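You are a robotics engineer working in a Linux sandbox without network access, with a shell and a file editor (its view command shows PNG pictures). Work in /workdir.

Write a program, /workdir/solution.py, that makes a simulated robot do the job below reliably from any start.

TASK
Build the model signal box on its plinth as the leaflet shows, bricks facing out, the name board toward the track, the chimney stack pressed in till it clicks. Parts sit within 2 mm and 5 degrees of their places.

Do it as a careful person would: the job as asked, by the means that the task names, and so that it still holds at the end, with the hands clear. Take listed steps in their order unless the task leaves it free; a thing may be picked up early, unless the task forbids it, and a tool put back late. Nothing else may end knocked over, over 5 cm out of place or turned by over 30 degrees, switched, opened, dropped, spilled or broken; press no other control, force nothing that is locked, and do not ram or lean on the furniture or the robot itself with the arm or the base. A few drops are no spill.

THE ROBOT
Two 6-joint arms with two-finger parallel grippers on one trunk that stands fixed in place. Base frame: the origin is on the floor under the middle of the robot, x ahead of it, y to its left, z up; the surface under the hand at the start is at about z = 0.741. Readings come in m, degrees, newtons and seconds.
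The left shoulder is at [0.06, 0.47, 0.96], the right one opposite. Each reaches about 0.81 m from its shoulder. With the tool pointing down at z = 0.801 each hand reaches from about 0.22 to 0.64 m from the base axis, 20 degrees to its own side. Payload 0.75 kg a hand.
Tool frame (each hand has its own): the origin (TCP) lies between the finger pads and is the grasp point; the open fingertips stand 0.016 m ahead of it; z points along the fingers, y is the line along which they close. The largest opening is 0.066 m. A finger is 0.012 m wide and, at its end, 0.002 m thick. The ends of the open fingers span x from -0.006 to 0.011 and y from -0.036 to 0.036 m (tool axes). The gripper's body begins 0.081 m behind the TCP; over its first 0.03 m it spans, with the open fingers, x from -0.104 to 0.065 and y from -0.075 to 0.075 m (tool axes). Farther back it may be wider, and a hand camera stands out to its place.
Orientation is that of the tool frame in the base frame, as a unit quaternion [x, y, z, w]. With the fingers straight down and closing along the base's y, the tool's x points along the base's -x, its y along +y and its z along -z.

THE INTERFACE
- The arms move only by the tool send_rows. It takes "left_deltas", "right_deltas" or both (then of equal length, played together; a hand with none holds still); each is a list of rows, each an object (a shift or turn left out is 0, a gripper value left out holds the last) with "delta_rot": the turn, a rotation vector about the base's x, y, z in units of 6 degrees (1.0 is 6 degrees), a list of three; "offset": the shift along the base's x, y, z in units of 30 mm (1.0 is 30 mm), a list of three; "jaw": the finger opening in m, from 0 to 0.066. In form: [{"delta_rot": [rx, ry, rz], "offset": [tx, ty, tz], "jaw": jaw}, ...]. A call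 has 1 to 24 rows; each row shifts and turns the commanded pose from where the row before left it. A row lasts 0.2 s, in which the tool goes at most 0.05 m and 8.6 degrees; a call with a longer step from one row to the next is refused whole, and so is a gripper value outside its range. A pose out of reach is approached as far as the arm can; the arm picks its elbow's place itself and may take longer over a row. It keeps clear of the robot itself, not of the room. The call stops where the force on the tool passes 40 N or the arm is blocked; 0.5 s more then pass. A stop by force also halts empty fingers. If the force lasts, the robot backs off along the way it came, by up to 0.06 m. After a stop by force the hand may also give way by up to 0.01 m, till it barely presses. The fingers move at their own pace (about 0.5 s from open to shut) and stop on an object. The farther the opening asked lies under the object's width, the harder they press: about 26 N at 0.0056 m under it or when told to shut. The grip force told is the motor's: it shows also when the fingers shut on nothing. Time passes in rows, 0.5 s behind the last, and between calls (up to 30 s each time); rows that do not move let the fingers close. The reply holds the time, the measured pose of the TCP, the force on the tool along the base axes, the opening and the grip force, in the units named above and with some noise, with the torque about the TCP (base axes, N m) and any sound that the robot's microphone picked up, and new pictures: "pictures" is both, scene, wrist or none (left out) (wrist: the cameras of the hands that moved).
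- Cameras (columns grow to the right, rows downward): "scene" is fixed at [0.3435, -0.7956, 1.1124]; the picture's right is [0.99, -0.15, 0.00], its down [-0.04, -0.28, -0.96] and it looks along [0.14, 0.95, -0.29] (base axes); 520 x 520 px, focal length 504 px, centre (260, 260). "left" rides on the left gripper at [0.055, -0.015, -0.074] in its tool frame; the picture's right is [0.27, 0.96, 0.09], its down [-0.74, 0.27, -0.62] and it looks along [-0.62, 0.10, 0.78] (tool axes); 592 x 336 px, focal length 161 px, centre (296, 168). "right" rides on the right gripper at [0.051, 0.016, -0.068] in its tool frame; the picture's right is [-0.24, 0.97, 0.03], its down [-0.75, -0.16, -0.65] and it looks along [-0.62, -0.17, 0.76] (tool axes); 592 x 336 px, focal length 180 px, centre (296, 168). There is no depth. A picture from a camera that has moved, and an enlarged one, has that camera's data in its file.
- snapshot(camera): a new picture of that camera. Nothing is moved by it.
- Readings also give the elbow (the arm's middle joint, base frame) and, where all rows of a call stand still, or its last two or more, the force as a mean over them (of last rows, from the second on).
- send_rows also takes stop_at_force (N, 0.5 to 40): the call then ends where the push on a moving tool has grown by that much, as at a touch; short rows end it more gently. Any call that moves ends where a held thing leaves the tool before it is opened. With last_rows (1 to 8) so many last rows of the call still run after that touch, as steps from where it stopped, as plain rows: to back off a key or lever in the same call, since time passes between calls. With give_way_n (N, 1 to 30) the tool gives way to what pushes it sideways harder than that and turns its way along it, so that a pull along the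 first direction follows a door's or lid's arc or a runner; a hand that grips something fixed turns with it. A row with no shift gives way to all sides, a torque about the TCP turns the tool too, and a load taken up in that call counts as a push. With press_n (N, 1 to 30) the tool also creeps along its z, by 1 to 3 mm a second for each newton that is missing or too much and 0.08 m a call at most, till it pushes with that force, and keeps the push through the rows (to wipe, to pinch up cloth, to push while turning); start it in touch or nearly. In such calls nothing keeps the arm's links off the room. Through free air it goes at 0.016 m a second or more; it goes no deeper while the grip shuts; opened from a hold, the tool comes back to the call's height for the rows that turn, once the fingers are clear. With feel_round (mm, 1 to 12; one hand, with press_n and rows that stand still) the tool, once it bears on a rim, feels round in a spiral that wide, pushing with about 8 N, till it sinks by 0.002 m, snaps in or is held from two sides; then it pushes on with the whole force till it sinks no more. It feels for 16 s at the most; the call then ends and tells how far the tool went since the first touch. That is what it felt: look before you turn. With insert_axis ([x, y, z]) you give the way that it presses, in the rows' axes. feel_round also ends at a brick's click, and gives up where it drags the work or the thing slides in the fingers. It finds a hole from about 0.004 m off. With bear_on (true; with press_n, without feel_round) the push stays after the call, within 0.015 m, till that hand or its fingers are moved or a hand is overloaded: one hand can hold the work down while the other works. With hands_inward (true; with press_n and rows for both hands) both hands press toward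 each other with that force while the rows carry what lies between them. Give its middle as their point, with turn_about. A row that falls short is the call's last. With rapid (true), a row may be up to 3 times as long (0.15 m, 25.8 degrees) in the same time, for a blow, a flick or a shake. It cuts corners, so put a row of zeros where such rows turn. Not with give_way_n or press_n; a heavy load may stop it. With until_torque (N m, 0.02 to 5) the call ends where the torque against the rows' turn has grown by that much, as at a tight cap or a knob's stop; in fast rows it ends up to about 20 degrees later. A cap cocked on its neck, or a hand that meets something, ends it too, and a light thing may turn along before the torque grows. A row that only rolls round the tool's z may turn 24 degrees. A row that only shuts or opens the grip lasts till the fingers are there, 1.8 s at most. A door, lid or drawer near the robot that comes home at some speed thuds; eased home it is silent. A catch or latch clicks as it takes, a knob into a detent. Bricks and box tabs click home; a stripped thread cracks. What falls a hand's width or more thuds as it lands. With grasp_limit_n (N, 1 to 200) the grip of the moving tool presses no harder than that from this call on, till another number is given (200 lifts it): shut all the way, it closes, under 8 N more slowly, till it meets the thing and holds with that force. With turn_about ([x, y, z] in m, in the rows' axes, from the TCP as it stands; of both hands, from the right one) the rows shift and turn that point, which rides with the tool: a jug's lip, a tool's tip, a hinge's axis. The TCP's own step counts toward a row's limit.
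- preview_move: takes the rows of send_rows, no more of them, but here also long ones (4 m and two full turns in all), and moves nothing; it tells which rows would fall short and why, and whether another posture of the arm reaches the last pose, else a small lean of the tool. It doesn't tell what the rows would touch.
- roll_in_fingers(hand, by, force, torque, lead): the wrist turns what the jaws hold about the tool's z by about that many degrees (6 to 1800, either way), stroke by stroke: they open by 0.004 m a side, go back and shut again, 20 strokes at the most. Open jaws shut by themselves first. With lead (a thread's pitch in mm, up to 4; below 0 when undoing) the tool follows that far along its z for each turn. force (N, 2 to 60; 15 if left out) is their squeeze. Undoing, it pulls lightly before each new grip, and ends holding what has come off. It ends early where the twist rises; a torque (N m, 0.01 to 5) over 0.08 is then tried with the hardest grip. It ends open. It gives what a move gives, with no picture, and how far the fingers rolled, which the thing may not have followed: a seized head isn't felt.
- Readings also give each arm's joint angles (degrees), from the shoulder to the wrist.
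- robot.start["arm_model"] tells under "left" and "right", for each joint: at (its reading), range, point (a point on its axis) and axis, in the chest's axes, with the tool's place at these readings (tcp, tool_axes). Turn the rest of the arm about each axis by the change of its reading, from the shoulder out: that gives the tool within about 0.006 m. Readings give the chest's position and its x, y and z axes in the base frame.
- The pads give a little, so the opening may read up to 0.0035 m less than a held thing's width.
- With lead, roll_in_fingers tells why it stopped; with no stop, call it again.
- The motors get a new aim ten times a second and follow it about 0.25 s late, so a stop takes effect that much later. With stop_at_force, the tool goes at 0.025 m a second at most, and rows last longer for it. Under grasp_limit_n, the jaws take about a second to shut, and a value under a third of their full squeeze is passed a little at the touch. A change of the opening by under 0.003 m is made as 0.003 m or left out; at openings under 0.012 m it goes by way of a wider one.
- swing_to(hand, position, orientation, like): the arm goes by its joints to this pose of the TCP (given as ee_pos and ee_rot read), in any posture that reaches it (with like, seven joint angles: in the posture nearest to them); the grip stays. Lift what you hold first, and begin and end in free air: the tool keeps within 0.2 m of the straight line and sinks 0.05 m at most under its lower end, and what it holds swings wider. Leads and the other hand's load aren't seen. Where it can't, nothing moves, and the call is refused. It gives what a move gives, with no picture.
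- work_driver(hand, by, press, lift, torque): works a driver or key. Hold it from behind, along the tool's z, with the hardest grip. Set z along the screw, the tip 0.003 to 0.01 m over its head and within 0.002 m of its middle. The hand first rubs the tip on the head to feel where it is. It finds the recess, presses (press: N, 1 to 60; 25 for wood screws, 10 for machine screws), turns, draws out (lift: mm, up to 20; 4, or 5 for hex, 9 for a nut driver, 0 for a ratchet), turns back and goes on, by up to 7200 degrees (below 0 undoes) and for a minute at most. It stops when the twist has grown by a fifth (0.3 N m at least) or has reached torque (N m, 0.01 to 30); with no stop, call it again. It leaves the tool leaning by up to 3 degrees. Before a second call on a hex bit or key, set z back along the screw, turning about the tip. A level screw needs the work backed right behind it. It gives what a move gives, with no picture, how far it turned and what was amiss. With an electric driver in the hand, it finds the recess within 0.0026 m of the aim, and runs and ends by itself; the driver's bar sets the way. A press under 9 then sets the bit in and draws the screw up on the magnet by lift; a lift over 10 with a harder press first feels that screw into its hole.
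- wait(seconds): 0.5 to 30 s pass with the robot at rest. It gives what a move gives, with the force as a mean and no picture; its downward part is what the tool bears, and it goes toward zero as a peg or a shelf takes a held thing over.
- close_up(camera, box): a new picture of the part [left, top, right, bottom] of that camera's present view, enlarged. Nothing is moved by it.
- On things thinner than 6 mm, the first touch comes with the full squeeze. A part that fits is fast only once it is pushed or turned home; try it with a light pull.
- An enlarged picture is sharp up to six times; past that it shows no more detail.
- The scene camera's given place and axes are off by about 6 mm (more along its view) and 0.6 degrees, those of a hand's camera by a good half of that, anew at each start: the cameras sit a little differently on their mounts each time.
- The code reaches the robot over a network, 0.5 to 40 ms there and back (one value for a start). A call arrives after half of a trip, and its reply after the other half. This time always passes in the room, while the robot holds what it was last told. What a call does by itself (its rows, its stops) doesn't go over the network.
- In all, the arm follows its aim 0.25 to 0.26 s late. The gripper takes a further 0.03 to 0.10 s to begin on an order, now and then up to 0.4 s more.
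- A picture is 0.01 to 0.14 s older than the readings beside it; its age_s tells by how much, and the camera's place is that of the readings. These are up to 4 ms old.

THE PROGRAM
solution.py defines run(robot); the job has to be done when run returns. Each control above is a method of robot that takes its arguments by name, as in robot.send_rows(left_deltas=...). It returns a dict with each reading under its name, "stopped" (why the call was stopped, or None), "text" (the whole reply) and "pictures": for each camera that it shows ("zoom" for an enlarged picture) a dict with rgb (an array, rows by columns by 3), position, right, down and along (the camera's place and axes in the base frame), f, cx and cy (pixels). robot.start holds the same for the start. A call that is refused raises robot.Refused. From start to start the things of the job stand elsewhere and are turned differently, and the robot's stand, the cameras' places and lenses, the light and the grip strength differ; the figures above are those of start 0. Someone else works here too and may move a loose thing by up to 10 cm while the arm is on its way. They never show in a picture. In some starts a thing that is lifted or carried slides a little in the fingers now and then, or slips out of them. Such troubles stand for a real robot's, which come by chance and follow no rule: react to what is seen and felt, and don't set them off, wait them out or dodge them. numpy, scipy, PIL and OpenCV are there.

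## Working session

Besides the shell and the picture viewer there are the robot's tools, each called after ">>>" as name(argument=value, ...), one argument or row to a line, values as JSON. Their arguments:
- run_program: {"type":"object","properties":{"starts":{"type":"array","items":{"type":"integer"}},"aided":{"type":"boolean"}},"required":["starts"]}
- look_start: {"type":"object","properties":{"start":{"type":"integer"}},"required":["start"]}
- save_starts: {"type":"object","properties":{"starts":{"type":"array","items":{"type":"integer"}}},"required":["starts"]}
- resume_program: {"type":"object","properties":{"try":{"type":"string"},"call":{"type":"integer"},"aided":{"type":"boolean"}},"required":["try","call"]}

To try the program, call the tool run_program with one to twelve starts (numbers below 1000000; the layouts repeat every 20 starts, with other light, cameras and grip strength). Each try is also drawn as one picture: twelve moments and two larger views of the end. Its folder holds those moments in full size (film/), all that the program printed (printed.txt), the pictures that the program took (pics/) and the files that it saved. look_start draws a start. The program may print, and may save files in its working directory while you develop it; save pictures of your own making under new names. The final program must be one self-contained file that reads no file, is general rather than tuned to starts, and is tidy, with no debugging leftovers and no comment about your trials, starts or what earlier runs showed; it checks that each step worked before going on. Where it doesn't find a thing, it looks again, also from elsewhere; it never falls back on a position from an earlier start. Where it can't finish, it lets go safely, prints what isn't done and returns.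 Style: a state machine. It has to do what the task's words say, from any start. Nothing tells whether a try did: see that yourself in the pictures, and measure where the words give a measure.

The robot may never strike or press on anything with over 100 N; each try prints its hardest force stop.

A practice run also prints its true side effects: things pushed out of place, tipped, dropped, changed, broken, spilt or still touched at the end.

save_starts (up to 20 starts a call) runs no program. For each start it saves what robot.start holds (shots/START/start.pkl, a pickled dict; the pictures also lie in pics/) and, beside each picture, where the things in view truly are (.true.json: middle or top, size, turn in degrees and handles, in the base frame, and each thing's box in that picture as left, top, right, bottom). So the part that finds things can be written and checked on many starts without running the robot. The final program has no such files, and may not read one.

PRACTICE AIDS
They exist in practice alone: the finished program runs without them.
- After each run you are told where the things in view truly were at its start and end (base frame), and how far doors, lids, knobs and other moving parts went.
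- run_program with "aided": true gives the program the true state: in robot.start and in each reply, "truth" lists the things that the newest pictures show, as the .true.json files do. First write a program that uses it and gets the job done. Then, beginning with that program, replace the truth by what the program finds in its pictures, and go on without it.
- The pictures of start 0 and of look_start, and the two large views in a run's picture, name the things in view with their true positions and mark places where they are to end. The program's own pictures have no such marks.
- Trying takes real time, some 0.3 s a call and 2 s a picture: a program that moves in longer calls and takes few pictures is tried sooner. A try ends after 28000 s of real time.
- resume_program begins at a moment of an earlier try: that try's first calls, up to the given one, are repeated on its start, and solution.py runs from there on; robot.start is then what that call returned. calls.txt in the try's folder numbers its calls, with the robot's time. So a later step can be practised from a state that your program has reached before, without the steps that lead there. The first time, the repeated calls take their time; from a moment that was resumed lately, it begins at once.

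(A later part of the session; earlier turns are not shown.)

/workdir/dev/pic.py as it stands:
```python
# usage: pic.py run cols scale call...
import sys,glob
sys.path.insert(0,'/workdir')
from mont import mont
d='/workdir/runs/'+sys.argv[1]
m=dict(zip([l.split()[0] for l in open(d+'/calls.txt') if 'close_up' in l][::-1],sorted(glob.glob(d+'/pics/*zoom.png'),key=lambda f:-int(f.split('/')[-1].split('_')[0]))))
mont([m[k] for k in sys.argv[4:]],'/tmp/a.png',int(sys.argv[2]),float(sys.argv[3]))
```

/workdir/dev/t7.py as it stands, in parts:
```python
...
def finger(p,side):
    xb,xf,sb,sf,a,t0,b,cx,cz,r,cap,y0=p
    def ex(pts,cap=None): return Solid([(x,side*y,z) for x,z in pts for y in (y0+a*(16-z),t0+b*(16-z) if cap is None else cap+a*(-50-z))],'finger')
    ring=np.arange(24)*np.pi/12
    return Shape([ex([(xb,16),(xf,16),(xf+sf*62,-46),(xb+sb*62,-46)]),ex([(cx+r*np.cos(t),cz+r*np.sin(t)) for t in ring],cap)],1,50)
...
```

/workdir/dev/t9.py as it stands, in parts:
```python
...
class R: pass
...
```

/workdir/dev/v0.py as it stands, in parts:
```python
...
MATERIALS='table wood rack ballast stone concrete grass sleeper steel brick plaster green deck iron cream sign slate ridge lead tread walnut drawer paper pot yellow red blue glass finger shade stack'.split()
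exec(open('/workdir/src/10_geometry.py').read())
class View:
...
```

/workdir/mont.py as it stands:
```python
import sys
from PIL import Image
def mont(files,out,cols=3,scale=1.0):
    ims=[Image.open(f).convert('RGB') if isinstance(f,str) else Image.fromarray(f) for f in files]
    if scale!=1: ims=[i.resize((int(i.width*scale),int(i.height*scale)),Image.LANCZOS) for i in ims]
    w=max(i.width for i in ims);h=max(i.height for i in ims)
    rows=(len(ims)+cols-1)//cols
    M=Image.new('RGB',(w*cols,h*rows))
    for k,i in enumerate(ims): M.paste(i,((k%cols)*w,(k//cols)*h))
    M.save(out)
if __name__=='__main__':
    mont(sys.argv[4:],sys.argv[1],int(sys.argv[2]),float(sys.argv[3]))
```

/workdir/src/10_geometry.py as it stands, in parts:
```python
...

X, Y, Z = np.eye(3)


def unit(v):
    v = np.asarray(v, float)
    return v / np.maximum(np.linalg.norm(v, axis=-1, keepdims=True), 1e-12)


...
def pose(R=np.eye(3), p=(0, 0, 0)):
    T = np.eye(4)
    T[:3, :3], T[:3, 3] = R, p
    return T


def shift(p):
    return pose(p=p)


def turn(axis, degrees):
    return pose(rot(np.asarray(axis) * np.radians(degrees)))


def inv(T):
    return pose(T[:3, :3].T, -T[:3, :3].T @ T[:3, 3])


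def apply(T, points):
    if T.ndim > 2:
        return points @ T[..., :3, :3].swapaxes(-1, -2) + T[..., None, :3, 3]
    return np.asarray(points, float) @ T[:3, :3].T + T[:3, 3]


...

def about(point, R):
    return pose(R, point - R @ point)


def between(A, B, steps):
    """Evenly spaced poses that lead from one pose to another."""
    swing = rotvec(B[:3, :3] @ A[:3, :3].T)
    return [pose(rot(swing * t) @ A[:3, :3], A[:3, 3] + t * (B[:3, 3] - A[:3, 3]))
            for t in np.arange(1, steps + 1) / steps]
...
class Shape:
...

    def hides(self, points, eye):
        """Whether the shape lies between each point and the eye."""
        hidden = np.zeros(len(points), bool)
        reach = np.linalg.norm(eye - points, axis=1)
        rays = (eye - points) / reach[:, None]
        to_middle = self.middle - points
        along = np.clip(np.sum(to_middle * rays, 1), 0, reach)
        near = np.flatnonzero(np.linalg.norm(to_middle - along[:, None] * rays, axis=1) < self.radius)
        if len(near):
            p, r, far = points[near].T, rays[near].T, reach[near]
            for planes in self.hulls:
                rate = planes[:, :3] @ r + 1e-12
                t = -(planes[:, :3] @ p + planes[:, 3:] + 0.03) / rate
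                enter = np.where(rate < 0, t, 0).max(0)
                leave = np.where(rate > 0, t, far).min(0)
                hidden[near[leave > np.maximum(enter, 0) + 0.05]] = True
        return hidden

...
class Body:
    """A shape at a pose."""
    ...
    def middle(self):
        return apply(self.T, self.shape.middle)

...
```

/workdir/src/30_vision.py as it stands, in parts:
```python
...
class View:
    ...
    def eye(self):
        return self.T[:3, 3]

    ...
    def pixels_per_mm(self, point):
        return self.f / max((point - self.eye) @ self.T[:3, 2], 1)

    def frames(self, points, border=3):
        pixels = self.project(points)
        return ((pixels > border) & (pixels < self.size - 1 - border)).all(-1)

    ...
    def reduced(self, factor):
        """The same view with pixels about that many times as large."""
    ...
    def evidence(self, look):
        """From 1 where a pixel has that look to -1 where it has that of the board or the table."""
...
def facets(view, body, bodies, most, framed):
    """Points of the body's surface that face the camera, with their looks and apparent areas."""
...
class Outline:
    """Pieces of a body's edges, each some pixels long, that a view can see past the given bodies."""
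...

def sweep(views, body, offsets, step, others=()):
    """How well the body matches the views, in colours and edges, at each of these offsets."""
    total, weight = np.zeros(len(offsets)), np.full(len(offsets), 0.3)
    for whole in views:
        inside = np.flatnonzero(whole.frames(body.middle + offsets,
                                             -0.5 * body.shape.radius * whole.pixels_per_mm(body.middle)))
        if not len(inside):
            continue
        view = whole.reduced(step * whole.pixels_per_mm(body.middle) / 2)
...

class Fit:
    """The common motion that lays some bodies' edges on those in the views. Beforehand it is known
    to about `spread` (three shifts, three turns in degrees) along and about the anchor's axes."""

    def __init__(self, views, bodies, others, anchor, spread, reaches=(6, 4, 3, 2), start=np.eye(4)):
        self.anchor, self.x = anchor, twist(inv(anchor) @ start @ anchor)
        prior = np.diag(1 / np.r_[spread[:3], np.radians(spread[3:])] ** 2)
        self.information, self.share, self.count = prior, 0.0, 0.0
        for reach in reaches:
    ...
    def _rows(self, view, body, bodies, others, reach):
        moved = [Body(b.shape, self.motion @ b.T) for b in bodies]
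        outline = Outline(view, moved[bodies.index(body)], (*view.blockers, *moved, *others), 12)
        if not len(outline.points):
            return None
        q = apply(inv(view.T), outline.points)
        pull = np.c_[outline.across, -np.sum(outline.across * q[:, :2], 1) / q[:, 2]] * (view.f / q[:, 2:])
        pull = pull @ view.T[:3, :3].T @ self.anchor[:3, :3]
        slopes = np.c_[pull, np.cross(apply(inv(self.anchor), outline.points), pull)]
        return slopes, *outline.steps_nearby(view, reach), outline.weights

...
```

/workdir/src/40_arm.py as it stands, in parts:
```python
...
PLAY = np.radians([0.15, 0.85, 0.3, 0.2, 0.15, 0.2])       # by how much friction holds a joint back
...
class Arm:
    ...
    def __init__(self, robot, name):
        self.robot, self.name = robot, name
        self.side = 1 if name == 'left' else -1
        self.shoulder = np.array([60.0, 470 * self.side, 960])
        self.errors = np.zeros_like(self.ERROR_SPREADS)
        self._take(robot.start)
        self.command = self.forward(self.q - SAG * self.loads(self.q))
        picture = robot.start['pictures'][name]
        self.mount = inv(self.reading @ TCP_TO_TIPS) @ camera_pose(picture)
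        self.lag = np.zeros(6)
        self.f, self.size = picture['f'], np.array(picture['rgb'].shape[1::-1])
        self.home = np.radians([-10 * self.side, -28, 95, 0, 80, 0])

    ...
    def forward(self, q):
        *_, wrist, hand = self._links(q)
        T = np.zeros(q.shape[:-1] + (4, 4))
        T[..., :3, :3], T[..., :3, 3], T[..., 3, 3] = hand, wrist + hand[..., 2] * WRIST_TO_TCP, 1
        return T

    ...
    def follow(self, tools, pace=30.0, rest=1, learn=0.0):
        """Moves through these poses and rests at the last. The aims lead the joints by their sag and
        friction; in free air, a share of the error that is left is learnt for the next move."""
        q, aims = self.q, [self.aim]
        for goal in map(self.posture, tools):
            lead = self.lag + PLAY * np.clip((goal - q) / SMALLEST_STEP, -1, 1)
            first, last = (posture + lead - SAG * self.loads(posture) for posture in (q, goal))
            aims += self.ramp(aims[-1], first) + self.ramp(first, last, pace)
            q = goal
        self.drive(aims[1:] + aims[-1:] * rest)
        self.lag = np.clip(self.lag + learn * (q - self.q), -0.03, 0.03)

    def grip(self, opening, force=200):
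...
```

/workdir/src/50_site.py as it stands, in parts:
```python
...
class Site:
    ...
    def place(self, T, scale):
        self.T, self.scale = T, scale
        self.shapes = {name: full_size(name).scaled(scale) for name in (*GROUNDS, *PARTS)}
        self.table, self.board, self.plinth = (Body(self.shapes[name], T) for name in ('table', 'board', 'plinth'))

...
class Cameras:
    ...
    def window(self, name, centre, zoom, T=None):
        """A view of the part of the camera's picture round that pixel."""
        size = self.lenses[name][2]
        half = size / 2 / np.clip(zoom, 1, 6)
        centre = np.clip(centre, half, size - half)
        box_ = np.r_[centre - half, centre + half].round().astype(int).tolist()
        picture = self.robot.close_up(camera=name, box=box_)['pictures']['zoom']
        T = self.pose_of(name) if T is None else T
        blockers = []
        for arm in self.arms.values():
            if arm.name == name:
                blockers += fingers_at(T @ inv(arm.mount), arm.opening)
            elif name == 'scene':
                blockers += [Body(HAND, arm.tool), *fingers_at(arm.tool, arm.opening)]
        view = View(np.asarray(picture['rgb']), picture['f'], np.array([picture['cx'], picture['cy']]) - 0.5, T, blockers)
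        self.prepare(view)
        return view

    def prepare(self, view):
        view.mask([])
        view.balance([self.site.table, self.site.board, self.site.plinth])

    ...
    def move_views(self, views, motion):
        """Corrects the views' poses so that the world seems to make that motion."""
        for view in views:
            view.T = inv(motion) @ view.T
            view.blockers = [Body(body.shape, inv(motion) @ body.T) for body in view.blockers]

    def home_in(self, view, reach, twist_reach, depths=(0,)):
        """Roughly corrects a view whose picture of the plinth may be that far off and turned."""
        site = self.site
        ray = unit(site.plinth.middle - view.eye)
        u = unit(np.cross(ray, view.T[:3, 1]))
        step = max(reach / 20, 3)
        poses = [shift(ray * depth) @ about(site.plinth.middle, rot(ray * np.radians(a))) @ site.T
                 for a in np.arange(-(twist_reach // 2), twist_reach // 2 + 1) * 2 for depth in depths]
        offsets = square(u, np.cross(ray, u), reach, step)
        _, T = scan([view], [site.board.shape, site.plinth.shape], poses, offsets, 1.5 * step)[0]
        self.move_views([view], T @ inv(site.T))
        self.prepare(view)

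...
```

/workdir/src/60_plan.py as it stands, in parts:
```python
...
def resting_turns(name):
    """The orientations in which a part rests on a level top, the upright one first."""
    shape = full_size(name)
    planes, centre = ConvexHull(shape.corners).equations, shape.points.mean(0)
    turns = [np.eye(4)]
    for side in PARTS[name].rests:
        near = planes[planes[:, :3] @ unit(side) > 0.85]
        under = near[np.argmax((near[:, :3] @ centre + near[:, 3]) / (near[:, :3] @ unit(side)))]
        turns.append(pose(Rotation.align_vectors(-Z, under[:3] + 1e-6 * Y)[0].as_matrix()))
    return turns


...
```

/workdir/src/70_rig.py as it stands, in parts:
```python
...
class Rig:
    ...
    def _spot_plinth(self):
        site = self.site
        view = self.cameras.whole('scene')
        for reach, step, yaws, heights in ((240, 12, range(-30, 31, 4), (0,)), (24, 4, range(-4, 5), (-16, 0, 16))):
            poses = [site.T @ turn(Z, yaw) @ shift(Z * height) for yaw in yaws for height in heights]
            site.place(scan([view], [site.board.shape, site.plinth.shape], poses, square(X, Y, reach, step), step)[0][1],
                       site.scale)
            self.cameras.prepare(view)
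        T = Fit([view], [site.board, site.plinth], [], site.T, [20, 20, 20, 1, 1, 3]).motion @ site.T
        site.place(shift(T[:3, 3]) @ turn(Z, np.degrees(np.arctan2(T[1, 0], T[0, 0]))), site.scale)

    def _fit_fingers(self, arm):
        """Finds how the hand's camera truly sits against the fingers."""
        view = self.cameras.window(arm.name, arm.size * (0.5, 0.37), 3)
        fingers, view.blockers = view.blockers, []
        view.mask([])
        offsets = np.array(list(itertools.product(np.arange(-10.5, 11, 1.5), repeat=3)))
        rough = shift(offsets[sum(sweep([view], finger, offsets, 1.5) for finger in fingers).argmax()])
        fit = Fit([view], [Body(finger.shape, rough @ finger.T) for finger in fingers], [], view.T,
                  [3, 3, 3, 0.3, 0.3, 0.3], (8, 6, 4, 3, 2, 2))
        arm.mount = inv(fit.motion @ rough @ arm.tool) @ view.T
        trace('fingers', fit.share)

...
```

View /tmp/a.png

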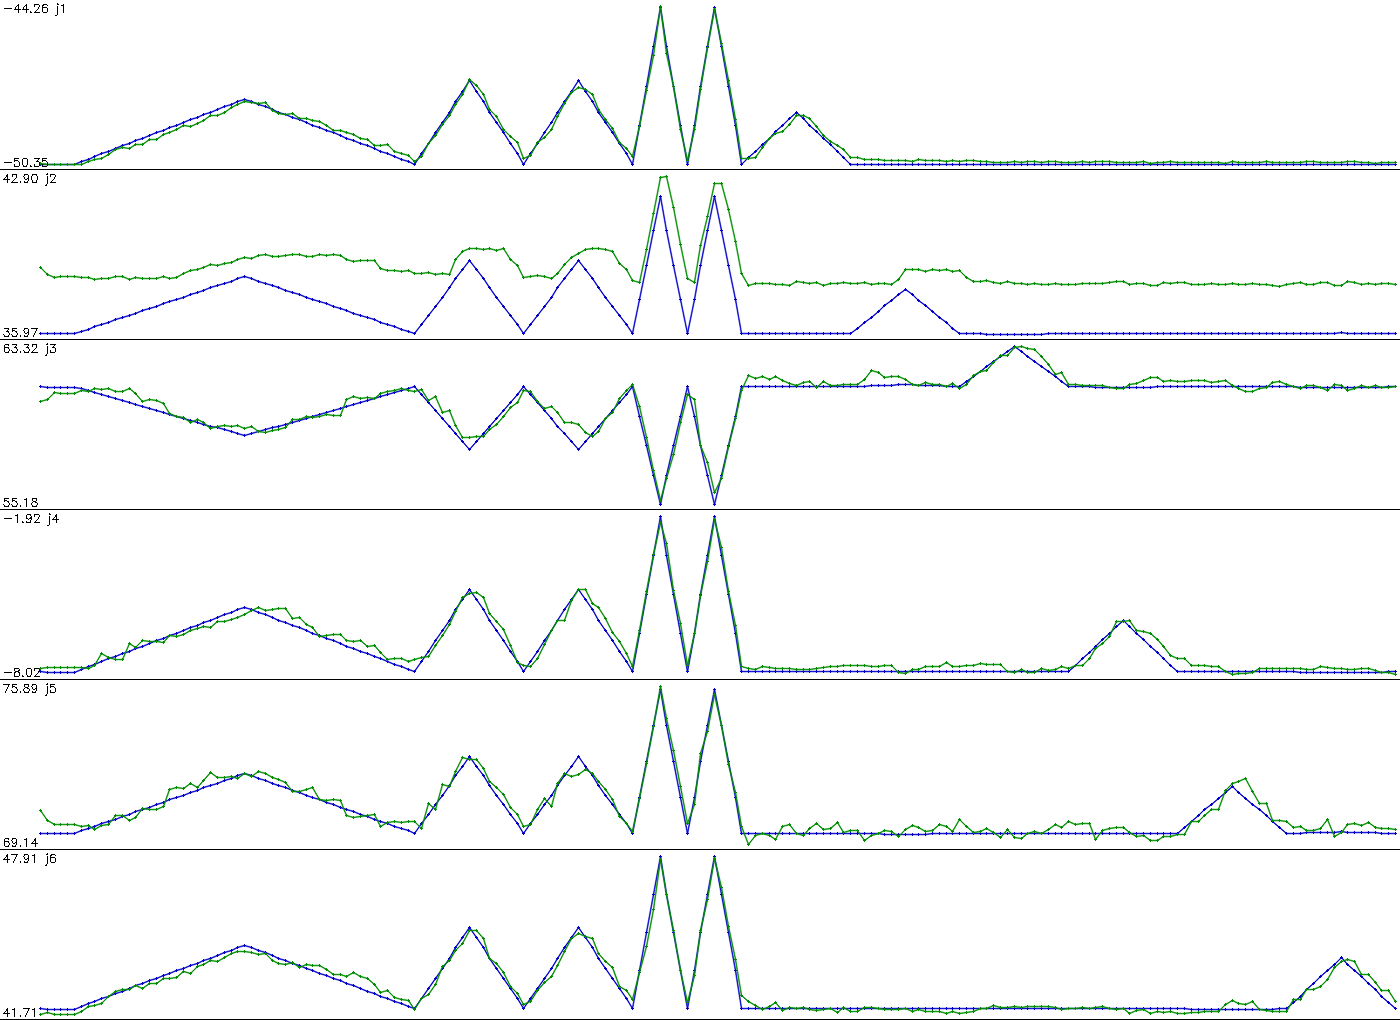

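```bash
cd /workdir && cp -r src /tmp/src_015 && python - <<'E'
import re
def sub(f,a,b,c=1):
    s=open(f).read();assert a in s,(f,a);open(f,'w').write(s.replace(a,b,c))
def cut(f,a,b,new):
    s=open(f).read();i=s.index(a);j=s.index(b,i) if b else len(s);open(f,'w').write(s[:i]+new+s[j:])
open('dev/ed.py','w').write('''def sub(f,a,b,c=1):
    f='/workdir/'+f;s=open(f).read();assert a in s,(f,a);open(f,'w').write(s.replace(a,b,c))
def cut(f,a,b,new):
    f='/workdir/'+f;s=open(f).read();i=s.index(a);j=s.index(b,i) if b else len(s);open(f,'w').write(s[:i]+new+s[j:])
''')
cut('src/30_vision.py','def sweep(','class Fit:','''def sweep(views, bodies, motions, step, others=()):
    """How well the bodies match the views, in colours and edges, after each of these motions."""
    total, weight = np.zeros(len(motions)), np.full(len(motions), 0.3)
    for whole, body in itertools.product(views, bodies):
        scale = whole.pixels_per_mm(body.middle)
        inside = np.flatnonzero(whole.frames(apply(motions, body.middle[None])[:, 0], -0.5 * body.shape.radius * scale))
        if not len(inside):
            continue
        view = whole.reduced(step * scale / 2)
        lens = np.array([[view.f, 0, view.centre[0]], [0, view.f, view.centre[1]], [0, 0, 1]]) @ inv(view.T)[:3]
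        lenses = np.ascontiguousarray((lens @ motions[inside]).transpose(1, 2, 0), np.float32)

        def read(image, points):
            u, v, w = np.c_[points, np.ones(len(points))].astype(np.float32) @ lenses
            w = np.maximum(w, 1)
            return cv2.remap(image, u / w, v / w, cv2.INTER_LINEAR)

        points, looks, areas = facets(view, body, (*bodies, *others), 400, False)
        length = max(3.0, body.shape.radius * view.pixels_per_mm(body.middle) / 6)
        outline = Outline(view, body, (*bodies, *others), length, False)
        if len(points) < 10 or len(outline.points) < 5:
            continue
        colour = sum(areas[looks == k] @ read(view.evidence(k), points[looks == k]) for k in set(looks))
        nx, ny = outline.across.T
        wanted = np.c_[nx * nx - ny * ny, 2 * nx * ny] * (outline.weights / outline.weights.sum())[:, None]
        edges = np.einsum('nmk,nk->m', read(view.grain, outline.points), wanted.astype(np.float32))
        total[inside] += 0.5 * colour / areas.sum() + edges
        weight[inside] += read(view.free, points[::4]).mean(0)
    return total / weight


def grid(anchor, reach, step, turns=(0,), lifts=(0,)):
    """Motions that shift things over a disc in the anchor's x and y, turn them about its z and
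    lift them along it."""
    marks = np.arange(-(reach // step), reach // step + 1) * step
    spots = [(x, y, z) for x in marks for y in marks for z in lifts if np.hypot(x, y) <= reach + step / 2]
    local = np.tile([turn(Z, degrees) for degrees in turns], (len(spots), 1, 1))
    local[:, :3, 3] = np.repeat(spots, len(turns), 0)
    return anchor @ local @ inv(anchor)


def scan(views, bodies, starts, motions, step, others=()):
    """For each motion to start with, the best one to follow it: scores and whole motions, the best first."""
    found = []
    for start in starts:
        scores = sweep(views, [body.moved(start) for body in bodies], motions, step, others)
        found.append((scores.max(), motions[scores.argmax()] @ start))
    return sorted(found, key=lambda item: -item[0])


''')
sub('src/30_vision.py',"moved = [Body(b.shape, self.motion @ b.T) for b in bodies]","moved = [b.moved(self.motion) for b in bodies]")
sub('src/10_geometry.py','''    def hides(self, points, eye):
        back =''','''    def moved(self, motion):
        return Body(self.shape, motion @ self.T)

    def surroundings(self, margin):
        """The corners of a box round the body."""
        return apply(self.T, list(itertools.product(*zip(self.shape.low - margin, self.shape.high + margin))))

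    def hides(self, points, eye):
        back =''')
sub('src/10_geometry.py','''def about(point, R):
    return pose(R, point - R @ point)
''','''def about(point, R):
    return pose(R[:3, :3], point - R[:3, :3] @ point)


def facing(point, direction):
    """A pose at the point with its z along the direction."""
    return pose(Rotation.align_vectors(direction, Z)[0].as_matrix(), point)
''')
sub('src/10_geometry.py','X, Y, Z = np.eye(3)\n','X, Y, Z = np.eye(3)\nSTILL = np.eye(4)\n')
cut('src/50_site.py','''        ray = unit(site.plinth.middle - view.eye)''','''        self.prepare(view)

    def register''','''        middle, step = site.plinth.middle, max(reach / 20, 3)
        ray = unit(middle - view.eye)
        starts = [shift(ray * depth) @ about(middle, turn(ray, degrees))
                  for degrees in range(-twist_reach, twist_reach + 1, 2) for depth in depths]
        found = scan([view], [site.board, site.plinth], starts, grid(facing(middle, ray), reach, step), 1.5 * step)
        self.move_views([view], found[0][1])
''')
sub('src/50_site.py',"[Body(body.shape, inv(motion) @ body.T) for body in view.blockers]","[body.moved(inv(motion)) for body in view.blockers]")
cut('src/70_rig.py','''            poses = [site.T @ turn(Z, yaw)''','''            self.cameras.prepare(view)''','''            found = scan([view], [site.board, site.plinth], grid(site.T, 0, 1, yaws, heights), grid(site.T, reach, step), step)
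            site.place(found[0][1] @ site.T, site.scale)
''')
cut('src/70_rig.py','''        offsets = np.array(list(itertools.product(np.arange(-10.5''','''                  [3, 3, 3, 0.3''','''        rough = scan([view], fingers, [STILL], grid(view.T, 12, 1.5, lifts=np.arange(-10.5, 11, 1.5)), 1.5)[0][1]
        fit = Fit([view], [finger.moved(rough) for finger in fingers], [], view.T,
''')
# lag as a correction of the reckoned command
sub('src/40_arm.py',"        self.lag = np.zeros(6)\n","")
sub('src/40_arm.py',"lead = self.lag + PLAY *","lead = PLAY *")
sub('src/40_arm.py',"        self.lag = np.clip(self.lag + learn * (q - self.q), -0.03, 0.03)\n","        self.command = self.forward(aims[-1] - learn * np.clip(q - self.q, -0.03, 0.03))\n")
E
sed -i 's/np\.eye(4)/STILL/g' src/30_vision.py src/60_plan.py src/80_hands.py; cat dev/t9.py; cat dev/t13.py; sed -n 1,12p runs/015_start19/printed.txt
```

```text
from lib import *
from dat import load
class R: pass
def mm(T): T=T.copy();T[:3,3]*=1000;return T
t=time.time();Site();print('shapes',time.time()-t)
ims=[]
for st in (0,7,13,18):
    o,tr=load(st);r=R();r.start=pickle.load(open(f'/workdir/shots/{st}/start.pkl','rb'))
    site=Site();arms={n:Arm(r,n) for n in('left','right')};cams=Cameras(r,site,arms)
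    def get(p,T=None):
        r.close_up=lambda **k:{'pictures':{'zoom':p}}
        if p['cam']!='scene': a=arms[p['cam']];a.q=a.inverse(mm(p['read']));a.opening=p['jaw']*1000
        return cams.window(p['cam'],np.zeros(2),1,T)
    for a in arms.values(): a.q=a.inverse(shift((300,330*a.side,1080))@DOWN)
    t=time.time();v=get(o[0])
    for reach,step,yaws,zs in ((240,12,range(-30,31,4),(0,)),(24,4,range(-4,5),(-16,0,16))):
        sc,T=scan([v],[site.board.shape,site.plinth.shape],[site.T@turn(Z,a)@shift(Z*z) for a in yaws for z in zs],square(X,Y,reach,step),step)[0]
        site.place(T,site.scale);cams.prepare(v)
    f=Fit([v],[site.board,site.plinth],[],site.T,[20,20,20,1,1,3]);T=f.motion@site.T
    print(st,sc,f.share,tw(inv(tpose(tr[TN['plinth']]))@T),time.time()-t)
    site.place(shift(T[:3,3])@turn(Z,np.degrees(np.arctan2(T[1,0],T[0,0]))),site.scale)
    ims.append(draw(v,[Body(site.plinth.shape,T),Body(site.board.shape,T)],.65))
    cal=Calibration(site,arms.values())
    for n,a in arms.items():
        t=time.time();v=get([p for p in o if p['tag']=='tips' and p['cam']==n][0]);F=v.blockers;v.blockers=[];v.mask([])
        g=np.array(list(itertools.product(np.arange(-10.5,11,1.5),repeat=3)))
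        d=g[sum(sweep([v],b,g,1.5) for b in F).argmax()]
        f=Fit([v],[Body(b.shape,shift(d)@b.T) for b in F],[],v.T,[3,3,3,.3,.3,.3],(8,6,4,3,2,2))
        new=inv(v.T)@f.motion@shift(d)@v.T@a.camera_to_tool;print('  fingers',f.share,inv(new)[:3,3]-inv(a.camera_to_tool)[:3,3],angle(new,a.camera_to_tool),time.time()-t);a.camera_to_tool=new
        out=[];t=time.time()
        for i,p in enumerate(o):
            if p['tag']=='wide' and p['cam']==n:
                v=get(p);T0=v.T;k=len(cal.sightings[a]);B=[site.plinth,site.board]
                if k<4: cams.home_in(v,60 if k<1 else 30,8 if k<1 else 4,(-20,0,20) if k<1 else (0,))
                cams.register([v],B,(10,2));z=get(o[i+1],v.T);f=cams.register([v,z],B,(10,2),(3,2))
                e=tw(inv(T0)@v.T);out.append((f.share,np.linalg.norm(e[:3]),np.linalg.norm(e[3:])))
                if f.share>.55: cal.add(a,v.T,f.information)
        print(np.array(out).T,time.time()-t);print(np.degrees(a.errors[:12]),a.errors[12:15],tw(a.mount@untwist(a.errors[12:])@a.camera_to_tool))
    print('   plinth',tw(inv(tpose(tr[TN['plinth']]))@site.T),site.scale,tr[TN['board']]['size'][0]/.64)
    pickle.dump(({a.name:(s,a.camera_to_tool) for a,s in cal.sightings.items()},tpose(tr[TN["plinth"]]),tr[TN["board"]]["size"][0]/.64),open(f"/tmp/sight{st}.pkl","wb"));ims.append(draw(v,B));ims.append(draw(z,B))
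mont(ims,'/tmp/a.png',3,.85)
from lib import *
from truth import TRUE
ims=[]
for st in range(20):
    site=Site();site.place(tpose(TRUE[TN['plinth']][st]),TRUE[TN['board']][st]['size'][0]/.64)
    for n in PARTS: site.parts[n]=true_body(site,n,TRUE[TN.get(n,n)][st])
    y,x=np.meshgrid(np.arange(560,-460,-2.6),np.arange(780,150,-2.6));H=-site.relief().headroom(np.dstack([x,y,x*0+site.T[2,3]]),0)
    im=cv2.applyColorMap(np.clip((H+20)*3,0,255).astype(np.uint8),cv2.COLORMAP_TURBO)[...,::-1].copy()
    for s in (1,-1): im[abs(np.hypot(x-60,y-470*s)-595)<1.5]=255
    cv2.putText(im,str(st),(4,20),0,.7,(255,255,255),2);ims.append(im)
    print(st,[(n,apply(inv(site.T),site.parts[n].middle)[:2].round().tolist(),round(min(np.hypot(*(site.parts[n].middle[:2]-(60,470*s))) for s in(1,-1)))) for n in PARTS if min(np.hypot(*(site.parts[n].middle[:2]-(60,470*s))) for s in(1,-1))>600 or n=='chimney'])
mont(ims,'/tmp/a.png',4)
no entry
```

```bash
cd /workdir && grep close_up runs/015_start19/calls.txt | sed -n 1,12p | tr '\n' ' ' && python dev/pic.py 015_start19 3 0.9 $(grep close_up runs/015_start19/calls.txt | sed -n '2p;3p;5p;7p;29p;30p' | cut -d' ' -f1)
```

```text
4 13.3 s close_up 6 19.0 s close_up 8 24.9 s close_up 9 25.6 s close_up 11 29.3 s close_up 12 29.4 s close_up 15 35.9 s close_up 16 36.0 s close_up 18 41.8 s close_up 19 41.9 s close_up 21 46.2 s close_up 22 46.4 s close_up 
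```

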